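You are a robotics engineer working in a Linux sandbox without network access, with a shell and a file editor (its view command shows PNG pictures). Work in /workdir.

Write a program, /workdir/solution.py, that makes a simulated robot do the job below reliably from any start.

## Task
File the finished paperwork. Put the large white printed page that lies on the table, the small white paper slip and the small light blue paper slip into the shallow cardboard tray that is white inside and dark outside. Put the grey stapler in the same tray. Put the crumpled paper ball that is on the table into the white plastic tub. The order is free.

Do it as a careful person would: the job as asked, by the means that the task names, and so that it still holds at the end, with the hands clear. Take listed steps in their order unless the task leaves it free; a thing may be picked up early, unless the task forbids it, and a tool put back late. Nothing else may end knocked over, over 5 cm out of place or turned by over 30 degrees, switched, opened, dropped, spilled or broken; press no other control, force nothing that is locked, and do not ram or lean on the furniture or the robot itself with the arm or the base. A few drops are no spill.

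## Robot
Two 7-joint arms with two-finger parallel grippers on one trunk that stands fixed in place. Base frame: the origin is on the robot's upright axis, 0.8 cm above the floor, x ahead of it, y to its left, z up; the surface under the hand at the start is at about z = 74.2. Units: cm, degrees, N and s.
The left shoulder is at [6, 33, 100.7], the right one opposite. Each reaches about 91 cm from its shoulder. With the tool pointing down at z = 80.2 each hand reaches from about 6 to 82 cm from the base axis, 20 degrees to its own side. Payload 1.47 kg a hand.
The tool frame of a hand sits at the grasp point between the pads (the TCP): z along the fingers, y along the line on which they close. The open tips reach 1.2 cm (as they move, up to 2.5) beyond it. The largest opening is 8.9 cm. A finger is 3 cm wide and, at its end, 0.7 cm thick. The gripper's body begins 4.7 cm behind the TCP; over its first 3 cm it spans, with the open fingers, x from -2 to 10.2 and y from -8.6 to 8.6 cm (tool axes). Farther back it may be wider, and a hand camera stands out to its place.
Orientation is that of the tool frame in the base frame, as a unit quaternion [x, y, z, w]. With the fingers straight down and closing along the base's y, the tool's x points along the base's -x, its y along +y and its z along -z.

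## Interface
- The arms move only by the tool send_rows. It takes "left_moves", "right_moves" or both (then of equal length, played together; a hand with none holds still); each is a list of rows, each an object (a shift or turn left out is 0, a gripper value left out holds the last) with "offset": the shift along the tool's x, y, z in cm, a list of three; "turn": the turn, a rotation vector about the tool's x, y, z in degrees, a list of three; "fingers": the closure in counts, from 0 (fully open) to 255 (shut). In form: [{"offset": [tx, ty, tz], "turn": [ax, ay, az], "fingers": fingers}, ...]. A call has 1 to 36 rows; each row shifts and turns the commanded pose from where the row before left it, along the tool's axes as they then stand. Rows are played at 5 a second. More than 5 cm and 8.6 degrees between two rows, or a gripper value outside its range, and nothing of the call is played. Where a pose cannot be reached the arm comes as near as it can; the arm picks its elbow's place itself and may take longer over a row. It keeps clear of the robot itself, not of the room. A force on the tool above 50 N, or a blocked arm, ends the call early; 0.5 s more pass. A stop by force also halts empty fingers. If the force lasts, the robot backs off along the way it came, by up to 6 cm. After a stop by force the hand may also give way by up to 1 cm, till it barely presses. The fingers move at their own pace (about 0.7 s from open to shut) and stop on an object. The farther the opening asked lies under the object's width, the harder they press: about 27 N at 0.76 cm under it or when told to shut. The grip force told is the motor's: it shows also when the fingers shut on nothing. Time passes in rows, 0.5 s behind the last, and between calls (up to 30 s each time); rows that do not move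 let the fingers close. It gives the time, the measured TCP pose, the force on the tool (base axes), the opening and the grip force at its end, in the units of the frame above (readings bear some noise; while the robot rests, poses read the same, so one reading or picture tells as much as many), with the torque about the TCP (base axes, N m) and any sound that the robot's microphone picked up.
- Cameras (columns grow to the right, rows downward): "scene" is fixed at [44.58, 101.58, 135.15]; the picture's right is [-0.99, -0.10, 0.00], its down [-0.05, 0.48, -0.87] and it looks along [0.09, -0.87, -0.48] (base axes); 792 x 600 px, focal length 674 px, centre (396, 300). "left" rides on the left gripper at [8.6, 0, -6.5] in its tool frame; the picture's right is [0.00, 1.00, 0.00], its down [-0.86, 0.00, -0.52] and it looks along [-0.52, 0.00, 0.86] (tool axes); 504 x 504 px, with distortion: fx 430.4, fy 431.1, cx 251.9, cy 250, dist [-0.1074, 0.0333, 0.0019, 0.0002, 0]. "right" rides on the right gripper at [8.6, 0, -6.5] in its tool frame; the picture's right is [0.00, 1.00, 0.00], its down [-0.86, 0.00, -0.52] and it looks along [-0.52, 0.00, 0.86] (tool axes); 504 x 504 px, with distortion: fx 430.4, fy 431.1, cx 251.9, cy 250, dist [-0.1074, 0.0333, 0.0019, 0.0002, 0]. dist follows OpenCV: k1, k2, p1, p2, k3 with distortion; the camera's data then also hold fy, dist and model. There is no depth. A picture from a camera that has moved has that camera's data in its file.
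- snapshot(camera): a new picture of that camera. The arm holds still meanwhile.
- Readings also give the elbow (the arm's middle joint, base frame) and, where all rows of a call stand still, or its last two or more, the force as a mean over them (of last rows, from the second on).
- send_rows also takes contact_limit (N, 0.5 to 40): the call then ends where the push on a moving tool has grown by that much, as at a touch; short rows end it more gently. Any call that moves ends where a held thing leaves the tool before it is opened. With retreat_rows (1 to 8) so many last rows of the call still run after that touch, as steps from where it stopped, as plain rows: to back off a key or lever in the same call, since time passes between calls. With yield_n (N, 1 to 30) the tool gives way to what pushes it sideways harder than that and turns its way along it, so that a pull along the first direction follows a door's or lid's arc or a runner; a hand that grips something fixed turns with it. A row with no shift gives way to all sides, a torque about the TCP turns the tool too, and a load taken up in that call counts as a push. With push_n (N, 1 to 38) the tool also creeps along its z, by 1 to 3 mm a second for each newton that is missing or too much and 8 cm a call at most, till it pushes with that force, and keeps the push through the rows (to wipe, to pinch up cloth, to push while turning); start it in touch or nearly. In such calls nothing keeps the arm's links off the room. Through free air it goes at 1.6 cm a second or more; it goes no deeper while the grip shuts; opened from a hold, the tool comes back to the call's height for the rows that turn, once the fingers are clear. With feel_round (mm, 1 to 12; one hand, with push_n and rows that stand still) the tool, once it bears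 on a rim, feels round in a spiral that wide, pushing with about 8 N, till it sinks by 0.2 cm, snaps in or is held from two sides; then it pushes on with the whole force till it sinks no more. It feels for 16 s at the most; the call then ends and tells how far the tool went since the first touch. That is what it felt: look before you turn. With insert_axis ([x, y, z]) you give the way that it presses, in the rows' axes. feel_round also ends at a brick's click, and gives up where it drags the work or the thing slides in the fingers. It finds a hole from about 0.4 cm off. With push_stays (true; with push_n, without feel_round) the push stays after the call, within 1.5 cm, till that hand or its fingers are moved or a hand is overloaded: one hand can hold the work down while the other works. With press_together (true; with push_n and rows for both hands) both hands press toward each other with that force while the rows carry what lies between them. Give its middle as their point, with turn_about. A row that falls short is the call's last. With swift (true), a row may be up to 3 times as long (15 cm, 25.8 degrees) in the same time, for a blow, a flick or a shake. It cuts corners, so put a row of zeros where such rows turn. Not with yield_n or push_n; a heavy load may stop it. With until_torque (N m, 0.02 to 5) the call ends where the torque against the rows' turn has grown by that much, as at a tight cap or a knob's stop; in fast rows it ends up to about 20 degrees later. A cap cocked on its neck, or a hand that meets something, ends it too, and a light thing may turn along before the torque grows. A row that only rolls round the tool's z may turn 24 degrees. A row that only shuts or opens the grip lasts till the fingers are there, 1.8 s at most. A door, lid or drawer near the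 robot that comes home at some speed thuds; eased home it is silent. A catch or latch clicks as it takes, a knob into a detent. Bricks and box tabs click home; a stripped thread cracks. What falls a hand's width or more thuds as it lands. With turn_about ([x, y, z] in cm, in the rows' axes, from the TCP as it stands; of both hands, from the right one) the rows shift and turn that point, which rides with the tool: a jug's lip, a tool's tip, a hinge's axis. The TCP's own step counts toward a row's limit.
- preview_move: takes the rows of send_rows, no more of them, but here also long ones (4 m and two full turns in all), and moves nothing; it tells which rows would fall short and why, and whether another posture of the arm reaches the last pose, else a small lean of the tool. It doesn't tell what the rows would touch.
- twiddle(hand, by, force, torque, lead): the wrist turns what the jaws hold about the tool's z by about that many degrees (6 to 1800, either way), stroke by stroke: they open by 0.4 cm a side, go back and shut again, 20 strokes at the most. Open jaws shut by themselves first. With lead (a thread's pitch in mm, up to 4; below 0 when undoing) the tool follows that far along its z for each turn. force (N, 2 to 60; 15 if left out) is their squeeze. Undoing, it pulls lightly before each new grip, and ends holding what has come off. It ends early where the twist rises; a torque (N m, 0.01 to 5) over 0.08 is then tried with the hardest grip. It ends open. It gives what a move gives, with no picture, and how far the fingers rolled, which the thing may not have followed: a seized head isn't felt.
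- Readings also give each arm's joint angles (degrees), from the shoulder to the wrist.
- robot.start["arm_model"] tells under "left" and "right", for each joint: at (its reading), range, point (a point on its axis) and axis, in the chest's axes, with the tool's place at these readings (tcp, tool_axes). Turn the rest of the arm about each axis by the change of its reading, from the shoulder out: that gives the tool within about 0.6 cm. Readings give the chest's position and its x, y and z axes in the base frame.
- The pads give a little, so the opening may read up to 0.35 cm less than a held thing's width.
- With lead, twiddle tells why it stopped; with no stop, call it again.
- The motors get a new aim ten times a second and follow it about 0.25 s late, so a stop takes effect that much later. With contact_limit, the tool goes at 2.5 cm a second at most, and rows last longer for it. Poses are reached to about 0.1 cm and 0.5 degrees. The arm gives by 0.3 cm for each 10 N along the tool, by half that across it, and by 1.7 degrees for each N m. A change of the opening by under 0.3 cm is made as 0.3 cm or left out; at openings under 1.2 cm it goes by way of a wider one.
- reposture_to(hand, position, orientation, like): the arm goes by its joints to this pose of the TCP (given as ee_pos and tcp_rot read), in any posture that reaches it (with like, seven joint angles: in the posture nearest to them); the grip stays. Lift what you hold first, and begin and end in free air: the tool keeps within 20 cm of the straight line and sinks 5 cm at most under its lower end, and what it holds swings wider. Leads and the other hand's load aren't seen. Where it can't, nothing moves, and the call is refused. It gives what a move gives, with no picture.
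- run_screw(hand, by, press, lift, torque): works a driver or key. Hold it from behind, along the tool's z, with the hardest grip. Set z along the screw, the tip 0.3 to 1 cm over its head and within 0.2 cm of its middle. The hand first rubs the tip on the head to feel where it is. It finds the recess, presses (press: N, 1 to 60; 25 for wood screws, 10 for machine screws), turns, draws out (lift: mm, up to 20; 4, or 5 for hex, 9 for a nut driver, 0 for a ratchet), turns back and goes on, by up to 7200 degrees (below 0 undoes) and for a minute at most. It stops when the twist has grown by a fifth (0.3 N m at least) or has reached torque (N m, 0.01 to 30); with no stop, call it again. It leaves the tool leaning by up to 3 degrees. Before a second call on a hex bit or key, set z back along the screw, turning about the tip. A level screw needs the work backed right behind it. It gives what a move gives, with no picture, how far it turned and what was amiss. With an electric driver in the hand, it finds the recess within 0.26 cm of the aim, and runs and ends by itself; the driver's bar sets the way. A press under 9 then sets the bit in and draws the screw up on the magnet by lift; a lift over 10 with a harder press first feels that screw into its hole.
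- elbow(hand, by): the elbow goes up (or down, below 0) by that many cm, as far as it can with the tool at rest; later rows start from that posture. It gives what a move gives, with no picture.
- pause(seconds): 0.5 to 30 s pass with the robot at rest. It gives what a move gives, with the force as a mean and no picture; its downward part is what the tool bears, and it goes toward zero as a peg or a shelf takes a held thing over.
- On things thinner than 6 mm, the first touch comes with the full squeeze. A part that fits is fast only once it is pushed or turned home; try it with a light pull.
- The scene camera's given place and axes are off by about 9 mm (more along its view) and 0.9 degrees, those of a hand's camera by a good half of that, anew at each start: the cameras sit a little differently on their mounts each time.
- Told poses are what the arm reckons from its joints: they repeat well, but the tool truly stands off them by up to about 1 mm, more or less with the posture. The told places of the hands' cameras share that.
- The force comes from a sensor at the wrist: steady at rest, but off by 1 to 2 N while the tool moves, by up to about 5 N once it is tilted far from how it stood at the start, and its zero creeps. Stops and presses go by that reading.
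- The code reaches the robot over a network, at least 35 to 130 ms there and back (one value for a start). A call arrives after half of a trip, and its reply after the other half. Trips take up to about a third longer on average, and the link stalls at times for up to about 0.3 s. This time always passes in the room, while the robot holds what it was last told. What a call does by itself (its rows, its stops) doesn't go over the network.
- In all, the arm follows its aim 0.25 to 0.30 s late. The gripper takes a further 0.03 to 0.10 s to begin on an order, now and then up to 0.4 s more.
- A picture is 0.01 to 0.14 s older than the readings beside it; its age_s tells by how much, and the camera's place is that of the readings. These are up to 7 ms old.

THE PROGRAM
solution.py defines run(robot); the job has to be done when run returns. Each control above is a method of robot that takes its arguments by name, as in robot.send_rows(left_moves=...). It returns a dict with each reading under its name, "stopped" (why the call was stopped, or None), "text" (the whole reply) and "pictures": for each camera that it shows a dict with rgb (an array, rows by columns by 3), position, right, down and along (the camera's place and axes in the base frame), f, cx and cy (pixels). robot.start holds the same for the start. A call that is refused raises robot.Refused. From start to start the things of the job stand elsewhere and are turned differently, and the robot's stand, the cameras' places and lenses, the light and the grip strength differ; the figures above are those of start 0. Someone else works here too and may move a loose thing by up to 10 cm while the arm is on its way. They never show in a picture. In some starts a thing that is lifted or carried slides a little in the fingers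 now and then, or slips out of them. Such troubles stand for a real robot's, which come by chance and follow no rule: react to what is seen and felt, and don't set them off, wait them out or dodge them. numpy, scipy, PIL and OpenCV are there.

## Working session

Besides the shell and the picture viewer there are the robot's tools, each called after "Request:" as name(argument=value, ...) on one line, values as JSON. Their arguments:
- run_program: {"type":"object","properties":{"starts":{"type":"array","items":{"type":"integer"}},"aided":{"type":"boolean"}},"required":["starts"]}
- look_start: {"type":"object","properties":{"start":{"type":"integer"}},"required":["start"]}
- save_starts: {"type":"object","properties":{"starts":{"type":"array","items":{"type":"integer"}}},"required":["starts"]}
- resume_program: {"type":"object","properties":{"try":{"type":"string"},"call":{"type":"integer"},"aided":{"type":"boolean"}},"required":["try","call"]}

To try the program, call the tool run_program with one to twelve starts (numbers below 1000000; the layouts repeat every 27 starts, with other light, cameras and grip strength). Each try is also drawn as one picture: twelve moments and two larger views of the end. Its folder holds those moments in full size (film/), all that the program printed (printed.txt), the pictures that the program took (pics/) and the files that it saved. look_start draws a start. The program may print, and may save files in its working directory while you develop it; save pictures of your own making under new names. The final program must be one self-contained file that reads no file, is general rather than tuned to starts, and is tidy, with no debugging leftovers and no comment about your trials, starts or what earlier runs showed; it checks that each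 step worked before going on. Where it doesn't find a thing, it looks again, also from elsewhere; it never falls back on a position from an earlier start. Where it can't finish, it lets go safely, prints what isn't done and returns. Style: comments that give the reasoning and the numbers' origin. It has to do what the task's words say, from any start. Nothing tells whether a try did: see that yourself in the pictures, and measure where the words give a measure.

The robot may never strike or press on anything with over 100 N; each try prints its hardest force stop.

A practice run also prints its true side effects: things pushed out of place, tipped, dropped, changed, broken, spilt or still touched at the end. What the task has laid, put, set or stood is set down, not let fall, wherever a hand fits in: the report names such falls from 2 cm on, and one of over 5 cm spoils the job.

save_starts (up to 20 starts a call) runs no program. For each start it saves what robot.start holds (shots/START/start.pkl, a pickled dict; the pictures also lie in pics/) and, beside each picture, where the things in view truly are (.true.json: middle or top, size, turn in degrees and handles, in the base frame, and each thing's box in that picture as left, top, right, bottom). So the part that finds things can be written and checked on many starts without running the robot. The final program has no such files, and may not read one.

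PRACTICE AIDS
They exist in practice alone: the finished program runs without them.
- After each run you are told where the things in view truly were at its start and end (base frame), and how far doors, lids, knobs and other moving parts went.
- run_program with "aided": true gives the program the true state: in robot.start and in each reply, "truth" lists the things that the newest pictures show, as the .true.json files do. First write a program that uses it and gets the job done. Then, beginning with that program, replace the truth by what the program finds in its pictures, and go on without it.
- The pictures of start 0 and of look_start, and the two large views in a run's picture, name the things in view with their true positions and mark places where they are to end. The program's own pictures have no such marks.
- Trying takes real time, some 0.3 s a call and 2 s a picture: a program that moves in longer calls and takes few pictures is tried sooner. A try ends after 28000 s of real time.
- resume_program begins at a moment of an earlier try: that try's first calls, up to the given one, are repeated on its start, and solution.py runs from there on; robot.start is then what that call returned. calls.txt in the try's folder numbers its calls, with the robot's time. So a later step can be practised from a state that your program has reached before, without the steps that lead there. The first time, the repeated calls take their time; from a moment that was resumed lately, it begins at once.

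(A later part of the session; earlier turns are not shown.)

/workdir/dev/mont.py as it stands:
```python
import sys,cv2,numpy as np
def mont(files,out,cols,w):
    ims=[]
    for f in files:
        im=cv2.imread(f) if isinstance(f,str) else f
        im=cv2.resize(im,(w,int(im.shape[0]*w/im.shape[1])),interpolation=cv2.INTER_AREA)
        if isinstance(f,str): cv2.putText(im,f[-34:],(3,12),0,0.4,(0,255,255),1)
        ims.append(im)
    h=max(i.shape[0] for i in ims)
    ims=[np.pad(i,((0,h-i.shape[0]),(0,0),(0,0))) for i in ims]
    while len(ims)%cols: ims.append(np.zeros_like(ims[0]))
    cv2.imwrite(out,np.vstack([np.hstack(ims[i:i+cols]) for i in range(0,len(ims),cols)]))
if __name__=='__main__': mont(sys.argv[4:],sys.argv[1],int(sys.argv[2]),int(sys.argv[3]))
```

View /workdir/dev/m0.jpg

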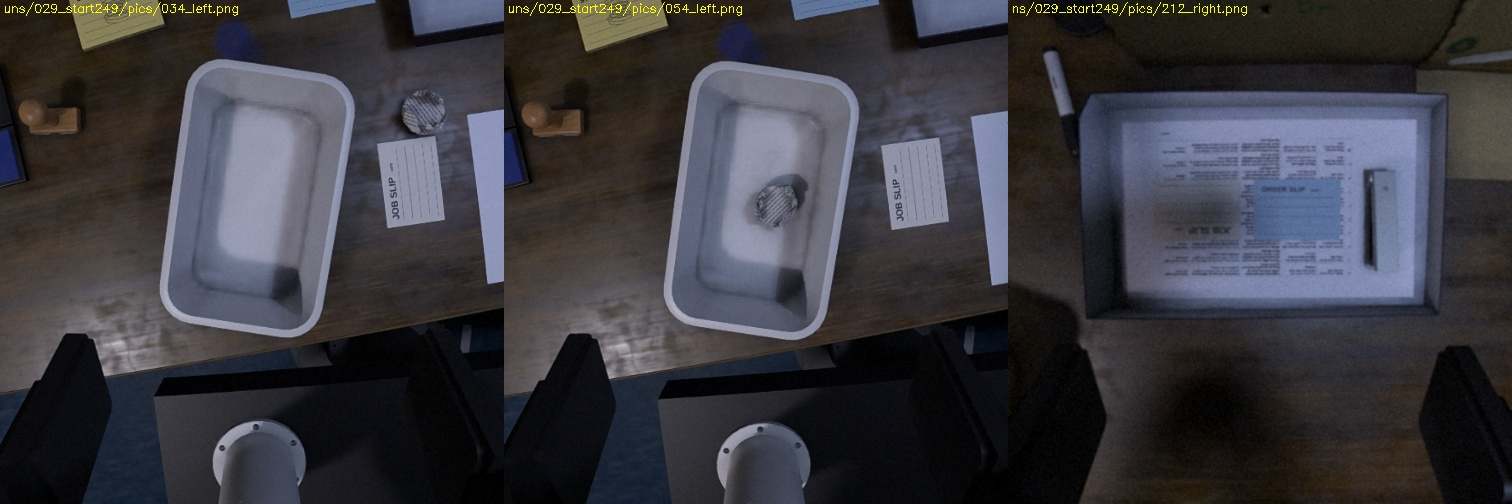

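Request:
run_program(starts=[254,255,256,257,258,259,260,261,262,263,264,265])

```text
start 254: the program ran to its end; ended at 399 s after 182 calls; force stops 0; side effects: none; picture: runs/030_start254/film.png
truly, at the start (base frame, cm): first printed page middle [47.9, -13.7, 74.5], its own corners [[58.5, 4.2, 74.5], [36.9, 4.0, 74.5], [37.3, -31.6, 74.9], [58.9, -31.4, 74.7]], 100% lying open; cardboard tray top [80.5, -9.9, 74.8], turned -179.0 degrees; loose job slip middle [51.2, 12.4, 74.6], its own corners [[45.9, 8.8, 74.5], [56.4, 8.6, 74.5], [56.5, 16.0, 74.5], [46.0, 16.2, 74.5]], 100% lying open; loose order slip middle [77.1, 19.0, 74.6], its own corners [[73.2, 24.1, 74.5], [73.6, 13.6, 74.5], [81.0, 13.9, 74.5], [80.6, 24.4, 74.5]], 100% lying open; stapler middle [59.3, -39.4, 75.3], turned -89.0 degrees; paper ball middle [58.3, 11.7, 76.5], turned -9.0 degrees; white tub middle [54.8, 30.5, 79.5], turned -179.0 degrees
truly, at the end (base frame, cm): first printed page middle [80.6, -9.8, 74.9], its own corners [[90.8, 8.4, 74.7], [69.2, 7.6, 74.7], [70.4, -27.9, 75.3], [92.0, -27.2, 75.2]], 100% lying open; cardboard tray top [80.5, -9.9, 74.8], turned -179.0 degrees; loose job slip middle [78.2, -1.1, 74.9], its own corners [[78.8, -7.5, 74.9], [84.0, 1.7, 74.8], [77.5, 5.3, 74.8], [72.4, -3.8, 74.8]], 100% lying open; loose order slip middle [75.6, -13.1, 74.9], its own corners [[71.8, -7.9, 74.9], [72.1, -18.4, 74.9], [79.5, -18.2, 75.0], [79.2, -7.8, 74.9]], 100% lying open; stapler middle [78.4, -22.8, 75.8], turned -89.0 degrees; paper ball middle [54.7, 32.3, 76.8], turned -67.0 degrees; white tub middle [54.8, 30.5, 79.5], turned -179.0 degrees
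truly, parts that move: stapler arm turns from 0 (shut) to 5 (open) degrees: -0 at the start, -0 to -0 on the way, -0 at the end; staple magazine slides from 0 (shut) to 60 (open) mm: 0 at the start, 0 to 0 on the way, -0 at the end; staple carrier turns from 0 (shut) to 10 (open) degrees: -0 at the start, -0 to -0 on the way, -0 at the end; punch lever turns from 0 (shut) to 17 (open) degrees: -0 at the start, -0 to -0 on the way, -0 at the end; ink pad lid turns from 0 (shut) to 178 (open) degrees: 178 at the start, 178 to 178 on the way, 178 at the end
All is put away.

start 255: the program ran to its end; ended at 411 s after 182 calls; force stops 0; side effects: none; picture: runs/030_start255/film.png
truly, at the start (base frame, cm): first printed page middle [36.5, -17.9, 75.3], its own corners [[46.9, 0.2, 75.3], [25.3, -0.3, 75.3], [26.1, -35.9, 75.7], [47.7, -35.4, 75.5]], 100% lying open; cardboard tray top [69.1, -13.7, 75.6], turned -178.0 degrees; loose job slip middle [39.6, 8.3, 75.4], its own corners [[34.3, 4.6, 75.3], [44.8, 4.6, 75.3], [44.8, 12.0, 75.3], [34.3, 12.0, 75.4]], 100% lying open; loose order slip middle [65.3, 15.2, 75.4], its own corners [[61.4, 20.2, 75.3], [61.9, 9.7, 75.3], [69.3, 10.1, 75.3], [68.8, 20.6, 75.3]], 100% lying open; stapler middle [48.2, -43.5, 76.1], turned -88.0 degrees; paper ball middle [31.5, 4.5, 77.4], turned 48.0 degrees; white tub middle [41.6, 32.1, 80.3], turned -173.0 degrees; stapler arm middle [48.1, -43.5, 79.3], turned to -0.0 degrees (shut 0.0, open 5.0); staple carrier middle [48.1, -43.5, 78.1], turned to -0.0 degrees (shut 0.0, open 10.0); cardboard tray middle [69.3, -12.8, 77.8], turned -178.0 degrees
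truly, at the end (base frame, cm): first printed page middle [69.0, -13.5, 75.7], its own corners [[79.3, 4.6, 75.5], [57.7, 4.0, 75.5], [58.7, -31.6, 76.1], [80.2, -31.0, 76.0]], 100% lying open; cardboard tray top [69.1, -13.7, 75.6], turned -178.0 degrees; loose job slip middle [68.7, -4.6, 75.7], its own corners [[72.6, -9.8, 75.7], [72.3, 0.7, 75.6], [64.9, 0.5, 75.6], [65.2, -10.0, 75.7]], 100% lying open; loose order slip middle [69.1, -16.8, 75.8], its own corners [[65.1, -11.7, 75.7], [65.6, -22.2, 75.8], [73.0, -21.9, 75.8], [72.5, -11.4, 75.7]], 100% lying open; stapler middle [69.1, -26.6, 76.6], turned -88.0 degrees; paper ball middle [41.5, 33.7, 77.7], turned 21.0 degrees; white tub middle [41.6, 32.1, 80.3], turned -173.0 degrees
truly, parts that move: stapler arm turns from 0 (shut) to 5 (open) degrees: -0 at the start, -0 to -0 on the way, -0 at the end; staple carrier turns from 0 (shut) to 10 (open) degrees: -0 at the start, -0 to -0 on the way, -0 at the end; staple magazine slides from 0 (shut) to 60 (open) mm: 0 at the start, 0 to 0 on the way, -0 at the end; ink pad lid turns from 0 (shut) to 178 (open) degrees: 178 at the start, 178 to 178 on the way, 178 at the end; punch lever turns from 0 (shut) to 17 (open) degrees: -0 at the start, -0 to -0 on the way, -0 at the end
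All is put away.

start 256: the program ran to its end; ended at 429 s after 191 calls; force stops 0; side effects: none; picture: runs/030_start256/film.png
truly, at the start (base frame, cm): first printed page middle [43.0, -17.5, 74.2], its own corners [[55.5, -0.8, 74.2], [34.0, 1.3, 74.2], [30.5, -34.1, 74.5], [51.9, -36.3, 74.3]], 100% lying open; cardboard tray top [75.8, -17.3, 74.4], turned 175.0 degrees; loose job slip middle [49.2, 8.1, 74.2], its own corners [[43.5, 5.0, 74.2], [53.9, 3.8, 74.2], [54.8, 11.1, 74.2], [44.4, 12.4, 74.2]], 100% lying open; loose order slip middle [75.6, 11.8, 74.2], its own corners [[72.3, 17.3, 74.2], [71.5, 6.8, 74.2], [78.9, 6.3, 74.2], [79.7, 16.8, 74.2]], 100% lying open; stapler middle [51.5, -44.3, 74.9], turned -95.0 degrees; paper ball middle [60.1, 11.6, 76.2], turned -21.0 degrees; white tub middle [54.9, 32.7, 79.1], turned 173.0 degrees; stapler arm middle [51.4, -44.3, 78.1], turned to -0.0 degrees (shut 0.0, open 5.0); staple magazine middle [49.8, -44.2, 76.5], slid to 0.0 (shut 0.0, open 6.0); staple carrier middle [51.4, -44.3, 76.9], turned to -0.0 degrees (shut 0.0, open 10.0); cardboard tray middle [76.2, -16.5, 76.6], turned 175.0 degrees
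truly, at the end (base frame, cm): first printed page middle [75.5, -17.3, 74.5], its own corners [[88.1, -0.7, 74.4], [66.6, 1.5, 74.3], [63.0, -33.9, 74.9], [84.5, -36.1, 74.8]], 100% lying open; cardboard tray top [75.8, -17.3, 74.4], turned 175.0 degrees; loose job slip middle [76.4, -8.5, 74.5], its own corners [[79.5, -14.0, 74.5], [80.5, -3.6, 74.4], [73.2, -2.9, 74.4], [72.2, -13.3, 74.5]], 100% lying open; loose order slip middle [75.3, -20.6, 74.6], its own corners [[72.1, -15.1, 74.5], [71.1, -25.5, 74.6], [78.5, -26.2, 74.6], [79.4, -15.7, 74.5]], 100% lying open; stapler middle [74.2, -30.2, 75.4], turned -95.0 degrees; paper ball middle [54.8, 30.4, 76.5], turned 85.0 degrees; white tub middle [54.9, 32.7, 79.1], turned 173.0 degrees
truly, parts that move: stapler arm turns from 0 (shut) to 5 (open) degrees: -0 at the start, -0 to -0 on the way, -0 at the end; staple magazine slides from 0 (shut) to 60 (open) mm: 0 at the start, 0 to 0 on the way, -0 at the end; staple carrier turns from 0 (shut) to 10 (open) degrees: -0 at the start, -0 to -0 on the way, -0 at the end; punch lever turns from 0 (shut) to 17 (open) degrees: -0 at the start, -0 to -0 on the way, -0 at the end; ink pad lid turns from 0 (shut) to 178 (open) degrees: 178 at the start, 178 to 178 on the way, 178 at the end
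Trouble with the stapler: it slipped out of the fingers
All is put away.

start 257: the program ran to its end; ended at 400 s after 182 calls; force stops 0; side effects: none; picture: runs/030_start257/film.png
truly, at the start (base frame, cm): first printed page middle [37.2, -13.3, 75.7], its own corners [[47.6, 4.7, 75.7], [26.0, 4.2, 75.7], [26.8, -31.3, 76.0], [48.4, -30.8, 75.9]], 100% lying open; cardboard tray top [69.8, -9.1, 76.0], turned -178.0 degrees; loose job slip middle [40.3, 12.8, 75.7], its own corners [[35.0, 9.1, 75.7], [45.5, 9.1, 75.7], [45.5, 16.5, 75.7], [35.0, 16.5, 75.7]], 100% lying open; loose order slip middle [66.0, 19.7, 75.7], its own corners [[62.1, 24.8, 75.7], [62.6, 14.3, 75.7], [70.0, 14.7, 75.7], [69.4, 25.2, 75.7]], 100% lying open; stapler middle [48.9, -38.9, 76.5], turned -88.0 degrees; paper ball middle [50.8, 15.1, 77.7], turned 111.0 degrees; white tub middle [34.2, 38.0, 80.7], turned 160.0 degrees
truly, at the end (base frame, cm): first printed page middle [69.6, -9.3, 76.0], its own corners [[80.1, 8.6, 75.9], [58.5, 8.3, 75.9], [59.1, -27.3, 76.5], [80.7, -27.0, 76.3]], 100% lying open; cardboard tray top [69.8, -9.1, 76.0], turned -178.0 degrees; loose job slip middle [69.3, -0.2, 76.0], its own corners [[73.1, -5.4, 76.0], [72.9, 5.1, 76.0], [65.5, 5.0, 76.0], [65.7, -5.5, 76.0]], 100% lying open; loose order slip middle [69.5, -12.2, 76.1], its own corners [[65.6, -7.1, 76.0], [65.9, -17.6, 76.1], [73.3, -17.4, 76.1], [73.0, -6.9, 76.0]], 100% lying open; stapler middle [69.8, -22.1, 76.9], turned -88.0 degrees; white tub middle [34.2, 38.0, 80.7], turned 160.0 degrees
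truly, parts that move: stapler arm turns from 0 (shut) to 5 (open) degrees: -0 at the start, -0 to -0 on the way, -0 at the end; staple carrier turns from 0 (shut) to 10 (open) degrees: -0 at the start, -0 to -0 on the way, -0 at the end; staple magazine slides from 0 (shut) to 60 (open) mm: 0 at the start, 0 to 0 on the way, -0 at the end; punch lever turns from 0 (shut) to 17 (open) degrees: -0 at the start, -0 to -0 on the way, -0 at the end; ink pad lid turns from 0 (shut) to 178 (open) degrees: 178 at the start, 178 to 178 on the way, 178 at the end
All is put away.

start 258: the program ran to its end; ended at 386 s after 184 calls; force stops 0; side effects: none; picture: runs/030_start258/film.png
truly, at the start (base frame, cm): first printed page middle [33.8, -24.7, 74.3], its own corners [[45.4, -7.4, 74.3], [23.8, -6.4, 74.3], [22.3, -42.0, 74.7], [43.8, -42.9, 74.5]], 100% lying open; cardboard tray top [63.4, -24.5, 74.6], turned -7.0 degrees; loose job slip middle [38.6, 1.2, 74.4], its own corners [[33.2, -2.2, 74.3], [43.6, -2.9, 74.3], [44.1, 4.5, 74.3], [33.7, 5.2, 74.3]], 100% lying open; loose order slip middle [64.8, 6.4, 74.4], its own corners [[61.2, 11.7, 74.3], [61.0, 1.2, 74.3], [68.4, 1.1, 74.3], [68.6, 11.6, 74.3]], 100% lying open; stapler middle [43.8, -51.0, 75.1], turned -92.0 degrees; paper ball middle [51.1, 7.7, 76.3], turned -174.0 degrees; white tub middle [33.6, 32.6, 79.3], turned 26.0 degrees; cardboard tray middle [63.0, -25.3, 76.8], turned -7.0 degrees; stapler arm middle [43.7, -51.0, 78.3], turned to -0.0 degrees (shut 0.0, open 5.0); staple carrier middle [43.8, -51.0, 77.1], turned to -0.0 degrees (shut 0.0, open 10.0)
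truly, at the end (base frame, cm): first printed page middle [63.2, -24.6, 74.7], its own corners [[76.1, -8.2, 74.8], [54.6, -5.6, 74.5], [50.4, -41.0, 74.9], [71.8, -43.6, 75.0]], 100% lying open; cardboard tray top [63.3, -24.5, 74.6], turned -7.0 degrees; loose job slip middle [64.4, -15.6, 74.7], its own corners [[67.5, -21.3, 74.8], [68.7, -10.8, 74.8], [61.4, -9.9, 74.7], [60.1, -20.4, 74.7]], 100% lying open; loose order slip middle [63.1, -27.5, 74.7], its own corners [[66.1, -33.1, 74.8], [67.3, -22.7, 74.8], [60.0, -21.9, 74.7], [58.8, -32.3, 74.7]], 100% lying open; stapler middle [60.9, -37.3, 75.5], turned -92.0 degrees; paper ball middle [32.4, 34.7, 76.6], turned 149.0 degrees; white tub middle [33.7, 32.6, 79.3], turned 26.0 degrees
truly, parts that move: stapler arm turns from 0 (shut) to 5 (open) degrees: -0 at the start, -0 to -0 on the way, -0 at the end; staple carrier turns from 0 (shut) to 10 (open) degrees: -0 at the start, -0 to -0 on the way, -0 at the end; punch lever turns from 0 (shut) to 17 (open) degrees: -0 at the start, -0 to -0 on the way, -0 at the end; ink pad lid turns from 0 (shut) to 178 (open) degrees: 178 at the start, 178 to 178 on the way, 178 at the end; staple magazine slides from 0 (shut) to 60 (open) mm: 0 at the start, 0 to 0 on the way, -0 at the end
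All is put away.

start 259: the program ran to its end; ended at 413 s after 183 calls; force stops 0; side effects: none; picture: runs/030_start259/film.png
truly, at the start (base frame, cm): first printed page middle [33.9, -20.7, 75.8], its own corners [[45.4, -3.3, 75.8], [23.8, -2.5, 75.8], [22.5, -38.1, 76.2], [44.0, -38.9, 76.0]], 100% lying open; cardboard tray top [66.7, -18.5, 76.1], turned 179.0 degrees; loose job slip middle [38.6, 5.2, 75.9], its own corners [[33.1, 1.8, 75.8], [43.6, 1.2, 75.8], [44.0, 8.6, 75.8], [33.6, 9.2, 75.8]], 100% lying open; loose order slip middle [64.7, 10.5, 75.9], its own corners [[61.1, 15.8, 75.8], [61.0, 5.3, 75.8], [68.4, 5.3, 75.8], [68.5, 15.7, 75.8]], 100% lying open; stapler middle [44.1, -47.0, 76.6], turned -91.0 degrees; paper ball middle [57.1, 19.8, 77.8], turned 23.0 degrees; white tub middle [31.5, 36.0, 80.8], turned 119.0 degrees
truly, at the end (base frame, cm): first printed page middle [66.5, -18.8, 76.2], its own corners [[77.9, -1.4, 76.0], [56.4, -0.6, 76.0], [55.1, -36.2, 76.6], [76.7, -37.0, 76.5]], 100% lying open; cardboard tray top [66.7, -18.5, 76.1], turned 179.0 degrees; loose job slip middle [66.7, -9.8, 76.2], its own corners [[70.2, -15.2, 76.2], [70.6, -4.7, 76.1], [63.3, -4.4, 76.1], [62.9, -14.9, 76.2]], 100% lying open; loose order slip middle [66.5, -22.0, 76.3], its own corners [[63.0, -16.6, 76.2], [62.6, -27.1, 76.3], [70.0, -27.4, 76.3], [70.4, -16.9, 76.2]], 100% lying open; stapler middle [65.5, -31.5, 77.1], turned -91.0 degrees; paper ball middle [33.5, 37.0, 78.1], turned -115.0 degrees; white tub middle [31.5, 36.0, 80.8], turned 119.0 degrees
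truly, parts that move: stapler arm turns from 0 (shut) to 5 (open) degrees: -0 at the start, -0 to -0 on the way, -0 at the end; staple carrier turns from 0 (shut) to 10 (open) degrees: -0 at the start, -0 to -0 on the way, -0 at the end; staple magazine slides from 0 (shut) to 60 (open) mm: 0 at the start, 0 to 0 on the way, -0 at the end; punch lever turns from 0 (shut) to 17 (open) degrees: -0 at the start, -0 to -0 on the way, -0 at the end; punch pins slides from 0 (shut) to 9 (open) mm: -0 at the start, -0 to -0 on the way, -0 at the end; ink pad lid turns from 0 (shut) to 178 (open) degrees: 178 at the start, 178 to 178 on the way, 178 at the end
All is put away.

start 260: the program ran to its end; ended at 403 s after 177 calls; force stops 0; side effects: none; picture: runs/030_start260/film.png
truly, at the start (base frame, cm): first printed page middle [40.3, -23.1, 75.0], its own corners [[52.7, -6.4, 75.0], [31.2, -4.4, 75.0], [27.9, -39.8, 75.4], [49.4, -41.8, 75.2]], 100% lying open; cardboard tray top [73.2, -22.7, 75.3], turned 175.0 degrees; loose job slip middle [46.3, 2.5, 75.1], its own corners [[40.7, -0.6, 75.0], [51.1, -1.8, 75.0], [52.0, 5.5, 75.0], [41.6, 6.8, 75.1]], 100% lying open; loose order slip middle [72.7, 6.4, 75.1], its own corners [[69.4, 11.8, 75.0], [68.7, 1.4, 75.0], [76.1, 0.9, 75.0], [76.8, 11.4, 75.0]], 100% lying open; stapler middle [48.9, -49.9, 75.8], turned -95.0 degrees; paper ball middle [56.4, 0.2, 77.1], turned -172.0 degrees; white tub middle [53.8, 23.7, 80.0], turned -143.0 degrees
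truly, at the end (base frame, cm): first printed page middle [73.0, -22.8, 75.4], its own corners [[85.6, -6.2, 75.2], [64.1, -4.0, 75.2], [60.4, -39.4, 75.8], [81.8, -41.6, 75.7]], 100% lying open; cardboard tray top [73.2, -22.7, 75.3], turned 175.0 degrees; loose job slip middle [74.0, -13.8, 75.4], its own corners [[77.3, -19.4, 75.4], [78.2, -8.9, 75.3], [70.8, -8.3, 75.3], [69.9, -18.7, 75.4]], 100% lying open; loose order slip middle [73.2, -25.8, 75.5], its own corners [[69.9, -20.3, 75.4], [69.1, -30.8, 75.5], [76.5, -31.3, 75.5], [77.2, -20.8, 75.4]], 100% lying open; stapler middle [70.5, -35.4, 76.3], turned -95.0 degrees; paper ball middle [52.4, 25.7, 77.4], turned 164.0 degrees; white tub middle [53.8, 23.6, 80.0], turned -143.0 degrees
truly, parts that move: stapler arm turns from 0 (shut) to 5 (open) degrees: -0 at the start, -0 to -0 on the way, -0 at the end; staple magazine slides from 0 (shut) to 60 (open) mm: 0 at the start, 0 to 0 on the way, -0 at the end; staple carrier turns from 0 (shut) to 10 (open) degrees: -0 at the start, -0 to -0 on the way, -0 at the end; punch lever turns from 0 (shut) to 17 (open) degrees: -0 at the start, -0 to -0 on the way, -0 at the end; ink pad lid turns from 0 (shut) to 178 (open) degrees: 178 at the start, 178 to 178 on the way, 178 at the end
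All is put away.

start 261: the program ran to its end; ended at 379 s after 179 calls; force stops 0; side effects: none; picture: runs/030_start261/film.png
truly, at the start (base frame, cm): first printed page middle [37.4, -23.1, 75.4], its own corners [[48.4, -5.4, 75.4], [26.8, -5.2, 75.4], [26.4, -40.7, 75.8], [47.9, -41.0, 75.6]], 100% lying open; cardboard tray top [64.3, -21.9, 75.7], turned 4.0 degrees; loose job slip middle [41.4, 2.9, 75.5], its own corners [[36.0, -0.6, 75.4], [46.5, -1.0, 75.4], [46.8, 6.4, 75.4], [36.3, 6.8, 75.4]], 100% lying open; loose order slip middle [67.4, 8.9, 75.5], its own corners [[63.6, 14.1, 75.4], [63.8, 3.6, 75.4], [71.2, 3.7, 75.4], [71.0, 14.2, 75.4]], 100% lying open; stapler middle [48.2, -49.1, 76.2], turned -90.0 degrees; paper ball middle [65.9, 20.8, 77.4], turned -31.0 degrees; white tub middle [35.4, 29.4, 80.4], turned -158.0 degrees; cardboard tray middle [64.1, -22.7, 77.9], turned 4.0 degrees
truly, at the end (base frame, cm): first printed page middle [64.5, -22.3, 75.8], its own corners [[74.6, -4.1, 76.0], [53.0, -4.9, 75.6], [54.4, -40.5, 76.0], [75.9, -39.7, 76.1]], 100% lying open; cardboard tray top [64.2, -21.9, 75.7], turned 4.0 degrees; loose job slip middle [63.7, -12.9, 75.9], its own corners [[67.8, -17.8, 75.9], [66.9, -7.4, 75.9], [59.6, -8.0, 75.8], [60.5, -18.5, 75.8]], 100% lying open; loose order slip middle [64.7, -25.1, 75.9], its own corners [[68.8, -30.1, 75.9], [68.1, -19.6, 75.9], [60.7, -20.1, 75.8], [61.4, -30.6, 75.8]], 100% lying open; stapler middle [65.0, -34.9, 76.6], turned -92.0 degrees; paper ball middle [34.5, 31.3, 77.7], turned -95.0 degrees; white tub middle [35.4, 29.4, 80.4], turned -158.0 degrees
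truly, parts that move: stapler arm turns from 0 (shut) to 5 (open) degrees: -0 at the start, -0 to -0 on the way, -0 at the end; staple carrier turns from 0 (shut) to 10 (open) degrees: -0 at the start, -0 to -0 on the way, -0 at the end; staple magazine slides from 0 (shut) to 60 (open) mm: 0 at the start, 0 to 0 on the way, -0 at the end; punch lever turns from 0 (shut) to 17 (open) degrees: -0 at the start, -0 to -0 on the way, -0 at the end; ink pad lid turns from 0 (shut) to 178 (open) degrees: 178 at the start, 178 to 178 on the way, 178 at the end
All is put away.

start 262: the program ran to its end; ended at 406 s after 183 calls; force stops 0; side effects: none; picture: runs/030_start262/film.png
truly, at the start (base frame, cm): first printed page middle [34.4, -17.3, 76.0], its own corners [[45.4, 0.4, 76.0], [23.8, 0.6, 76.0], [23.5, -34.9, 76.3], [45.0, -35.1, 76.2]], 100% lying open; cardboard tray top [67.1, -14.1, 76.3], turned -180.0 degrees; loose job slip middle [38.3, 8.8, 76.0], its own corners [[33.0, 5.2, 76.0], [43.4, 4.9, 76.0], [43.7, 12.3, 76.0], [33.2, 12.6, 76.0]], 100% lying open; loose order slip middle [64.3, 14.8, 76.0], its own corners [[60.5, 20.0, 76.0], [60.7, 9.5, 76.0], [68.1, 9.7, 76.0], [67.9, 20.2, 76.0]], 100% lying open; stapler middle [45.3, -43.2, 76.8], turned -90.0 degrees; paper ball middle [54.7, 30.8, 78.0], turned 143.0 degrees; white tub middle [33.1, 37.1, 81.0], turned 62.0 degrees; stapler arm middle [45.2, -43.2, 80.0], turned to -0.0 degrees (shut 0.0, open 5.0)
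truly, at the end (base frame, cm): first printed page middle [66.9, -14.1, 76.3], its own corners [[77.9, 3.5, 76.2], [56.3, 3.8, 76.2], [55.8, -31.7, 76.8], [77.4, -32.1, 76.6]], 100% lying open; cardboard tray top [67.1, -14.1, 76.3], turned -180.0 degrees; loose job slip middle [67.3, -5.5, 76.3], its own corners [[71.0, -10.8, 76.3], [71.1, -0.3, 76.3], [63.7, -0.2, 76.2], [63.6, -10.7, 76.3]], 100% lying open; loose order slip middle [67.0, -17.4, 76.4], its own corners [[63.2, -12.2, 76.3], [63.3, -22.7, 76.4], [70.7, -22.6, 76.4], [70.6, -12.1, 76.3]], 100% lying open; stapler middle [65.6, -27.2, 77.2], turned -90.0 degrees; paper ball middle [31.0, 38.2, 78.3], turned 118.0 degrees; white tub middle [33.1, 37.1, 81.0], turned 62.0 degrees
truly, parts that move: stapler arm turns from 0 (shut) to 5 (open) degrees: -0 at the start, -0 to -0 on the way, -0 at the end; staple carrier turns from 0 (shut) to 10 (open) degrees: -0 at the start, -0 to -0 on the way, -0 at the end; staple magazine slides from 0 (shut) to 60 (open) mm: 0 at the start, 0 to 0 on the way, -0 at the end; punch lever turns from 0 (shut) to 17 (open) degrees: -0 at the start, -0 to -0 on the way, -0 at the end; ink pad lid turns from 0 (shut) to 178 (open) degrees: 178 at the start, 178 to 178 on the way, 178 at the end; punch pins slides from 0 (shut) to 9 (open) mm: -0 at the start, -0 to -0 on the way, -0 at the end
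All is put away.

start 263: the program ran to its end; ended at 393 s after 181 calls; force stops 0; side effects: none; picture: runs/030_start263/film.png
truly, at the start (base frame, cm): first printed page middle [39.1, -14.7, 74.4], its own corners [[48.5, 3.9, 74.4], [26.9, 2.2, 74.4], [29.8, -33.2, 74.7], [51.3, -31.5, 74.6]], 100% lying open; cardboard tray top [65.2, -12.5, 74.7], turned 3.0 degrees; loose job slip middle [40.7, 11.6, 74.4], its own corners [[35.7, 7.6, 74.4], [46.2, 8.2, 74.4], [45.8, 15.6, 74.4], [35.3, 15.0, 74.4]], 100% lying open; loose order slip middle [66.1, 20.0, 74.4], its own corners [[61.8, 24.8, 74.4], [63.0, 14.3, 74.4], [70.3, 15.1, 74.4], [69.2, 25.6, 74.4]], 100% lying open; stapler middle [52.3, -39.6, 75.2], turned -85.0 degrees; paper ball middle [59.5, 14.0, 76.4], turned 179.0 degrees; white tub middle [32.8, 36.4, 79.4], turned 134.0 degrees; cardboard tray middle [65.0, -13.3, 76.8], turned 3.0 degrees; stapler arm middle [52.1, -39.6, 78.4], turned to -0.0 degrees (shut 0.0, open 5.0)
truly, at the end (base frame, cm): first printed page middle [65.3, -12.4, 74.7], its own corners [[75.4, 5.8, 74.9], [53.8, 4.9, 74.6], [55.2, -30.6, 74.9], [76.8, -29.8, 75.0]], 100% lying open; cardboard tray top [65.2, -12.5, 74.7], turned 3.0 degrees; loose job slip middle [64.8, -3.6, 74.8], its own corners [[68.7, -8.6, 74.8], [68.2, 1.9, 74.8], [60.8, 1.5, 74.7], [61.4, -9.0, 74.7]], 100% lying open; loose order slip middle [65.3, -15.7, 74.8], its own corners [[61.3, -10.6, 74.7], [61.9, -21.1, 74.7], [69.3, -20.7, 74.8], [68.7, -10.3, 74.8]], 100% lying open; stapler middle [65.5, -25.7, 75.5], turned -85.0 degrees; paper ball middle [31.3, 34.5, 76.7], turned -103.0 degrees; white tub middle [32.8, 36.4, 79.4], turned 134.0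 degrees
truly, parts that move: stapler arm turns from 0 (shut) to 5 (open) degrees: -0 at the start, -0 to -0 on the way, -0 at the end; staple carrier turns from 0 (shut) to 10 (open) degrees: -0 at the start, -0 to -0 on the way, -0 at the end; punch lever turns from 0 (shut) to 17 (open) degrees: -0 at the start, -0 to -0 on the way, -0 at the end; ink pad lid turns from 0 (shut) to 178 (open) degrees: 178 at the start, 178 to 178 on the way, 178 at the end; staple magazine slides from 0 (shut) to 60 (open) mm: 0 at the start, 0 to 0 on the way, -0 at the end
All is put away.

start 264: the program ran to its end; ended at 394 s after 179 calls; force stops 0; side effects: none; picture: runs/030_start264/film.png
truly, at the start (base frame, cm): first printed page middle [34.1, -27.3, 75.4], its own corners [[45.7, -10.0, 75.4], [24.1, -9.0, 75.4], [22.5, -44.6, 75.7], [44.1, -45.5, 75.6]], 100% lying open; cardboard tray top [66.9, -25.3, 75.7], turned 178.0 degrees; loose job slip middle [38.9, -1.4, 75.4], its own corners [[33.4, -4.8, 75.4], [43.9, -5.5, 75.4], [44.4, 1.9, 75.4], [33.9, 2.6, 75.4]], 100% lying open; loose order slip middle [65.1, 3.7, 75.4], its own corners [[61.5, 9.0, 75.4], [61.3, -1.5, 75.4], [68.7, -1.6, 75.4], [68.9, 8.9, 75.4]], 100% lying open; stapler middle [44.0, -53.6, 76.2], turned -92.0 degrees; paper ball middle [48.9, 21.1, 77.4], turned -87.0 degrees; white tub middle [36.1, 28.5, 80.4], turned 85.0 degrees; cardboard tray middle [67.2, -24.5, 77.8], turned 178.0 degrees; stapler arm middle [43.9, -53.6, 79.4], turned to -0.0 degrees (shut 0.0, open 5.0)
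truly, at the end (base frame, cm): first printed page middle [66.8, -25.5, 75.7], its own corners [[78.6, -8.4, 75.6], [57.1, -7.1, 75.6], [55.0, -42.7, 76.2], [76.6, -43.9, 76.0]], 100% lying open; cardboard tray top [66.9, -25.3, 75.7], turned 178.0 degrees; loose job slip middle [67.1, -16.4, 75.7], its own corners [[70.6, -21.8, 75.7], [71.0, -11.3, 75.7], [63.6, -11.0, 75.7], [63.2, -21.5, 75.7]], 100% lying open; loose order slip middle [66.7, -28.5, 75.8], its own corners [[63.1, -23.2, 75.7], [62.9, -33.6, 75.8], [70.3, -33.8, 75.8], [70.5, -23.3, 75.7]], 100% lying open; stapler middle [66.1, -38.3, 76.6], turned -92.0 degrees; paper ball middle [34.5, 28.8, 77.7], turned -74.0 degrees; white tub middle [36.1, 28.5, 80.4], turned 85.0 degrees
truly, parts that move: stapler arm turns from 0 (shut) to 5 (open) degrees: -0 at the start, -0 to -0 on the way, -0 at the end; staple carrier turns from 0 (shut) to 10 (open) degrees: -0 at the start, -0 to -0 on the way, -0 at the end; staple magazine slides from 0 (shut) to 60 (open) mm: 0 at the start, 0 to 0 on the way, -0 at the end; punch lever turns from 0 (shut) to 17 (open) degrees: -0 at the start, -0 to -0 on the way, -0 at the end; ink pad lid turns from 0 (shut) to 178 (open) degrees: 178 at the start, 178 to 178 on the way, 178 at the end
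All is put away.

start 265: the program ran to its end; ended at 384 s after 178 calls; force stops 0; side effects: none; picture: runs/030_start265/film.png
truly, at the start (base frame, cm): first printed page middle [36.0, -21.9, 75.9], its own corners [[47.4, -4.5, 75.9], [25.8, -3.7, 75.9], [24.6, -39.3, 76.2], [46.1, -40.0, 76.0]], 100% lying open; cardboard tray top [68.8, -19.6, 76.2], turned 179.0 degrees; loose job slip middle [40.6, 4.0, 75.9], its own corners [[35.1, 0.6, 75.9], [45.6, 0.0, 75.9], [46.0, 7.4, 75.9], [35.5, 8.0, 75.9]], 100% lying open; loose order slip middle [66.7, 9.4, 75.9], its own corners [[63.0, 14.7, 75.9], [63.0, 4.2, 75.9], [70.4, 4.2, 75.9], [70.4, 14.7, 75.9]], 100% lying open; stapler middle [46.2, -48.1, 76.6], turned -91.0 degrees; paper ball middle [65.1, 22.8, 77.9], turned -161.0 degrees; white tub middle [42.3, 30.3, 80.8], turned 96.0 degrees
truly, at the end (base frame, cm): first printed page middle [68.5, -19.4, 76.2], its own corners [[79.6, -1.8, 76.1], [58.0, -1.4, 76.0], [57.4, -37.0, 76.7], [79.0, -37.4, 76.5]], 100% lying open; cardboard tray top [68.8, -19.6, 76.2], turned 179.0 degrees; loose job slip middle [68.8, -10.9, 76.2], its own corners [[72.3, -16.3, 76.2], [72.6, -5.8, 76.1], [65.2, -5.6, 76.1], [64.9, -16.1, 76.2]], 100% lying open; loose order slip middle [68.5, -22.7, 76.3], its own corners [[65.0, -17.3, 76.2], [64.6, -27.8, 76.3], [72.0, -28.1, 76.3], [72.3, -17.6, 76.2]], 100% lying open; stapler middle [68.1, -32.6, 77.1], turned -92.0 degrees; paper ball middle [40.0, 30.0, 78.2], turned -147.0 degrees; white tub middle [42.4, 30.3, 80.9], turned 96.0 degrees
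truly, parts that move: stapler arm turns from 0 (shut) to 5 (open) degrees: -0 at the start, -0 to -0 on the way, -0 at the end; staple carrier turns from 0 (shut) to 10 (open) degrees: -0 at the start, -0 to -0 on the way, -0 at the end; staple magazine slides from 0 (shut) to 60 (open) mm: 0 at the start, 0 to 0 on the way, -0 at the end; punch lever turns from 0 (shut) to 17 (open) degrees: -0 at the start, -0 to -0 on the way, -0 at the end; ink pad lid turns from 0 (shut) to 178 (open) degrees: 178 at the start, 178 to 178 on the way, 178 at the end
All is put away.
```

Request:
run_program(starts=[266,267,268])

```text
start 266: the program ran to its end; ended at 389 s after 181 calls; force stops 0; side effects: none; picture: runs/031_start266/film.png
truly, at the start (base frame, cm): first printed page middle [35.8, -28.2, 75.5], its own corners [[48.0, -11.4, 75.5], [26.5, -9.6, 75.5], [23.6, -45.1, 75.8], [45.1, -46.9, 75.6]], 100% lying open; cardboard tray top [68.7, -27.5, 75.7], turned 176.0 degrees; loose job slip middle [41.6, -2.6, 75.5], its own corners [[36.0, -5.7, 75.5], [46.4, -6.8, 75.5], [47.2, 0.6, 75.5], [36.8, 1.7, 75.5]], 100% lying open; loose order slip middle [68.0, 1.6, 75.5], its own corners [[64.6, 7.0, 75.5], [64.0, -3.5, 75.5], [71.4, -3.9, 75.5], [71.9, 6.6, 75.5]], 100% lying open; stapler middle [44.7, -54.9, 76.2], turned -94.0 degrees; paper ball middle [69.1, 10.1, 77.5], turned 86.0 degrees; white tub middle [48.9, 18.5, 80.4], turned 34.0 degrees
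truly, at the end (base frame, cm): first printed page middle [68.4, -27.6, 75.8], its own corners [[80.8, -10.9, 75.7], [59.3, -9.0, 75.6], [56.1, -44.4, 76.2], [77.6, -46.3, 76.1]], 100% lying open; cardboard tray top [68.7, -27.5, 75.7], turned 176.0 degrees; loose job slip middle [69.2, -18.7, 75.8], its own corners [[72.6, -24.2, 75.8], [73.3, -13.7, 75.7], [65.9, -13.2, 75.7], [65.2, -23.6, 75.8]], 100% lying open; loose order slip middle [68.3, -30.7, 75.9], its own corners [[65.0, -25.2, 75.8], [64.2, -35.6, 75.9], [71.6, -36.2, 75.9], [72.4, -25.7, 75.8]], 100% lying open; stapler middle [67.4, -40.4, 76.7], turned -95.0 degrees; paper ball middle [48.2, 19.8, 77.8], turned 55.0 degrees; white tub middle [48.9, 18.5, 80.4], turned 34.0 degrees
truly, parts that move: stapler arm turns from 0 (shut) to 5 (open) degrees: -0 at the start, -0 to -0 on the way, -0 at the end; staple carrier turns from 0 (shut) to 10 (open) degrees: -0 at the start, -0 to -0 on the way, -0 at the end; staple magazine slides from 0 (shut) to 60 (open) mm: 0 at the start, 0 to 0 on the way, -0 at the end; punch lever turns from 0 (shut) to 17 (open) degrees: -0 at the start, -0 to -0 on the way, -0 at the end; punch pins slides from 0 (shut) to 9 (open) mm: -0 at the start, -0 to -0 on the way, -0 at the end; ink pad lid turns from 0 (shut) to 178 (open) degrees: 178 at the start, 178 to 178 on the way, 178 at the end
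All is put away.

start 267: the program ran to its end; ended at 405 s after 182 calls; force stops 0; side effects: none; picture: runs/031_start267/film.png
truly, at the start (base frame, cm): first printed page middle [34.0, -17.8, 74.5], its own corners [[44.7, 0.1, 74.5], [23.1, -0.1, 74.5], [23.3, -35.6, 74.8], [44.9, -35.5, 74.6]], 100% lying open; cardboard tray top [66.7, -14.2, 74.8], turned -179.0 degrees; loose job slip middle [37.6, 8.3, 74.5], its own corners [[32.3, 4.7, 74.5], [42.8, 4.5, 74.5], [42.9, 11.9, 74.5], [32.4, 12.1, 74.5]], 100% lying open; loose order slip middle [63.5, 14.7, 74.5], its own corners [[59.6, 19.8, 74.5], [60.0, 9.3, 74.5], [67.4, 9.6, 74.5], [67.0, 20.1, 74.5]], 100% lying open; stapler middle [45.3, -43.6, 75.2], turned -89.0 degrees; paper ball middle [58.0, 25.8, 76.5], turned 93.0 degrees; white tub middle [33.5, 39.3, 79.4], turned 166.0 degrees
truly, at the end (base frame, cm): first printed page middle [66.5, -14.2, 74.8], its own corners [[77.2, 3.7, 74.7], [55.6, 3.6, 74.6], [55.9, -32.0, 75.3], [77.5, -31.9, 75.1]], 100% lying open; cardboard tray top [66.7, -14.2, 74.8], turned -179.0 degrees; loose job slip middle [66.8, -5.5, 74.8], its own corners [[70.5, -10.7, 74.8], [70.4, -0.2, 74.7], [63.0, -0.3, 74.7], [63.1, -10.8, 74.8]], 100% lying open; loose order slip middle [66.7, -17.6, 74.9], its own corners [[62.9, -12.3, 74.8], [63.0, -22.8, 74.9], [70.4, -22.8, 74.9], [70.3, -12.3, 74.8]], 100% lying open; stapler middle [66.4, -27.2, 75.7], turned -89.0 degrees; paper ball middle [33.3, 37.7, 76.8], turned -174.0 degrees; white tub middle [33.6, 39.3, 79.5], turned 166.0 degrees
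truly, parts that move: stapler arm turns from 0 (shut) to 5 (open) degrees: -0 at the start, -0 to -0 on the way, -0 at the end; staple carrier turns from 0 (shut) to 10 (open) degrees: -0 at the start, -0 to -0 on the way, -0 at the end; staple magazine slides from 0 (shut) to 60 (open) mm: 0 at the start, 0 to 0 on the way, -0 at the end; punch lever turns from 0 (shut) to 17 (open) degrees: -0 at the start, -0 to -0 on the way, -0 at the end; ink pad lid turns from 0 (shut) to 178 (open) degrees: 178 at the start, 178 to 178 on the way, 178 at the end
All is put away.

start 268: the program ran to its end; ended at 374 s after 176 calls; force stops 0; side effects: none; picture: runs/031_start268/film.png
truly, at the start (base frame, cm): first printed page middle [36.3, -28.1, 75.5], its own corners [[48.4, -11.2, 75.5], [26.8, -9.6, 75.5], [24.2, -45.1, 75.9], [45.7, -46.7, 75.7]], 100% lying open; cardboard tray top [69.2, -27.1, 75.8], turned 176.0 degrees; loose job slip middle [41.9, -2.4, 75.6], its own corners [[36.3, -5.6, 75.5], [46.7, -6.6, 75.5], [47.4, 0.7, 75.5], [37.0, 1.8, 75.6]], 100% lying open; loose order slip middle [68.2, 2.0, 75.6], its own corners [[64.7, 7.4, 75.5], [64.3, -3.1, 75.5], [71.6, -3.4, 75.5], [72.1, 7.0, 75.5]], 100% lying open; stapler middle [45.5, -54.8, 76.3], turned -94.0 degrees; paper ball middle [67.4, 16.0, 77.6], turned 3.0 degrees; white tub middle [39.7, 18.5, 80.5], turned -77.0 degrees
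truly, at the end (base frame, cm): first printed page middle [68.7, -26.9, 75.9], its own corners [[80.6, -9.9, 75.7], [59.1, -8.4, 75.7], [56.7, -43.9, 76.3], [78.3, -45.4, 76.2]], 100% lying open; cardboard tray top [69.2, -27.1, 75.8], turned 176.0 degrees; loose job slip middle [69.7, -18.4, 75.9], its own corners [[73.0, -23.9, 75.9], [73.8, -13.5, 75.8], [66.5, -12.9, 75.8], [65.6, -23.4, 75.9]], 100% lying open; loose order slip middle [68.6, -30.3, 76.0], its own corners [[65.3, -24.8, 75.9], [64.6, -35.3, 76.0], [71.9, -35.8, 76.0], [72.6, -25.3, 75.9]], 100% lying open; stapler middle [67.1, -39.9, 76.8], turned -94.0 degrees; paper ball middle [37.5, 17.9, 77.9], turned 30.0 degrees; white tub middle [39.8, 18.5, 80.5], turned -77.0 degrees
truly, parts that move: stapler arm turns from 0 (shut) to 5 (open) degrees: -0 at the start, -0 to -0 on the way, -0 at the end; staple carrier turns from 0 (shut) to 10 (open) degrees: -0 at the start, -0 to -0 on the way, -0 at the end; punch lever turns from 0 (shut) to 17 (open) degrees: -0 at the start, -0 to -0 on the way, -0 at the end; ink pad lid turns from 0 (shut) to 178 (open) degrees: 178 at the start, 178 to 178 on the way, 178 at the end; staple magazine slides from 0 (shut) to 60 (open) mm: 0 at the start, 0 to 0 on the way, -0 at the end
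All is put away.
```

```bash
cd /workdir; a=$(ls runs/030_start257/pics/*_left.png | sed -n '9,11p'); b=$(ls runs/030_start256/pics/*.png | tail -9); python3 dev/mont.py dev/m0.jpg 4 400 $a $b; tail -32 runs/030_start256/calls.txt | tr '\n' ';' | cut -c1-900; echo; cat runs/029_*/printed.txt runs/030_*/printed.txt runs/031_*/printed.txt | sort | uniq -c; md5sum solution.py runs/031_start268/solution.py; grep -n -i "start [0-9]\|trial\|earlier\|dbg" solution.py
```

```text
160 374.7 s send_rows;161 377.1 s send_rows;162 377.2 s snapshot;163 380.6 s send_rows;164 380.7 s snapshot;165 382.2 s send_rows;166 382.3 s snapshot;167 383.8 s send_rows;168 387.1 s send_rows;169 388.5 s send_rows;170 390.6 s send_rows;171 391.8 s send_rows;172 393.5 s send_rows;173 394.5 s send_rows;174 397.8 s send_rows;175 397.9 s snapshot;176 401.4 s send_rows;177 401.5 s snapshot;178 403.0 s send_rows;179 403.1 s snapshot;180 404.6 s send_rows;181 407.9 s send_rows;182 409.4 s send_rows;183 411.2 s send_rows;184 414.4 s send_rows;185 414.6 s snapshot;186 419.0 s send_rows;187 420.6 s send_rows;188 422.9 s send_rows;189 425.1 s send_rows;190 425.3 s snapshot;191 428.9 s send_rows;

     27 All is put away.
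      1 Trouble with the stapler: it slipped out of the fingers
e22a6200b57d54d3c7394a1fdcee488f  solution.py
e22a6200b57d54d3c7394a1fdcee488f  runs/031_start268/solution.py
```

View /workdir/dev/m0.jpg

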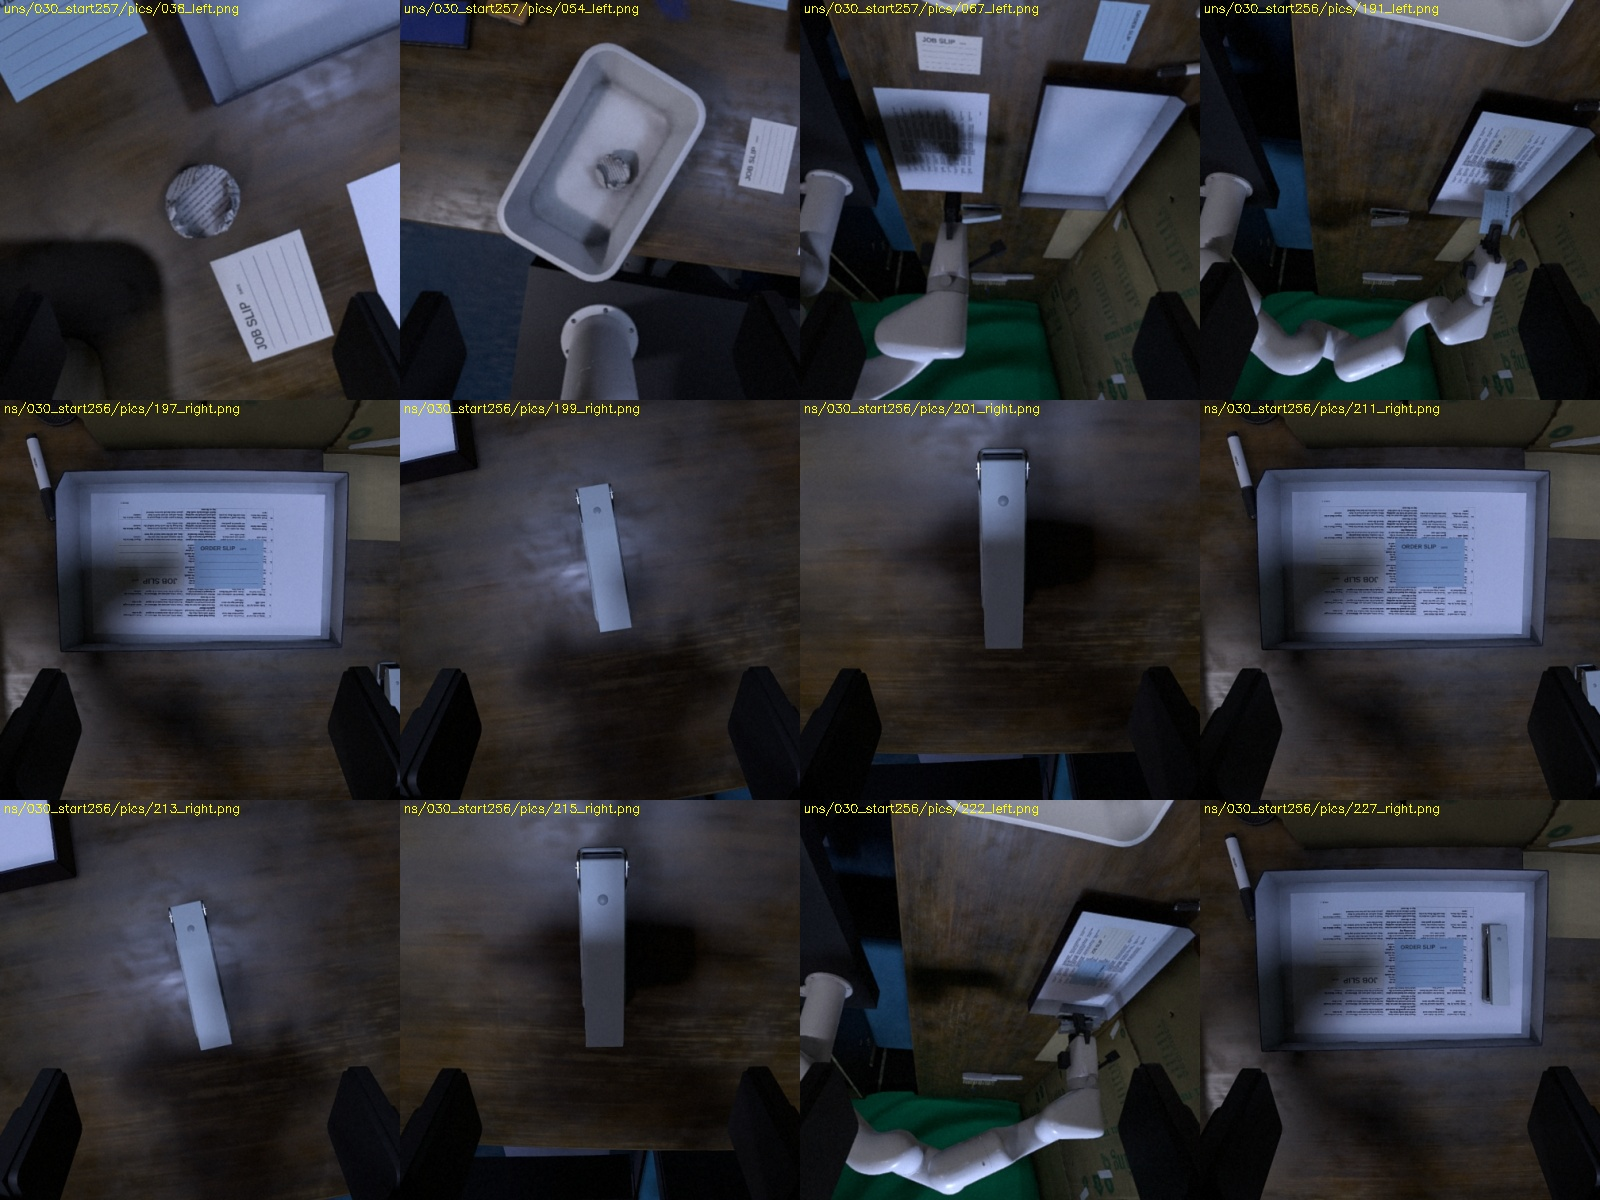

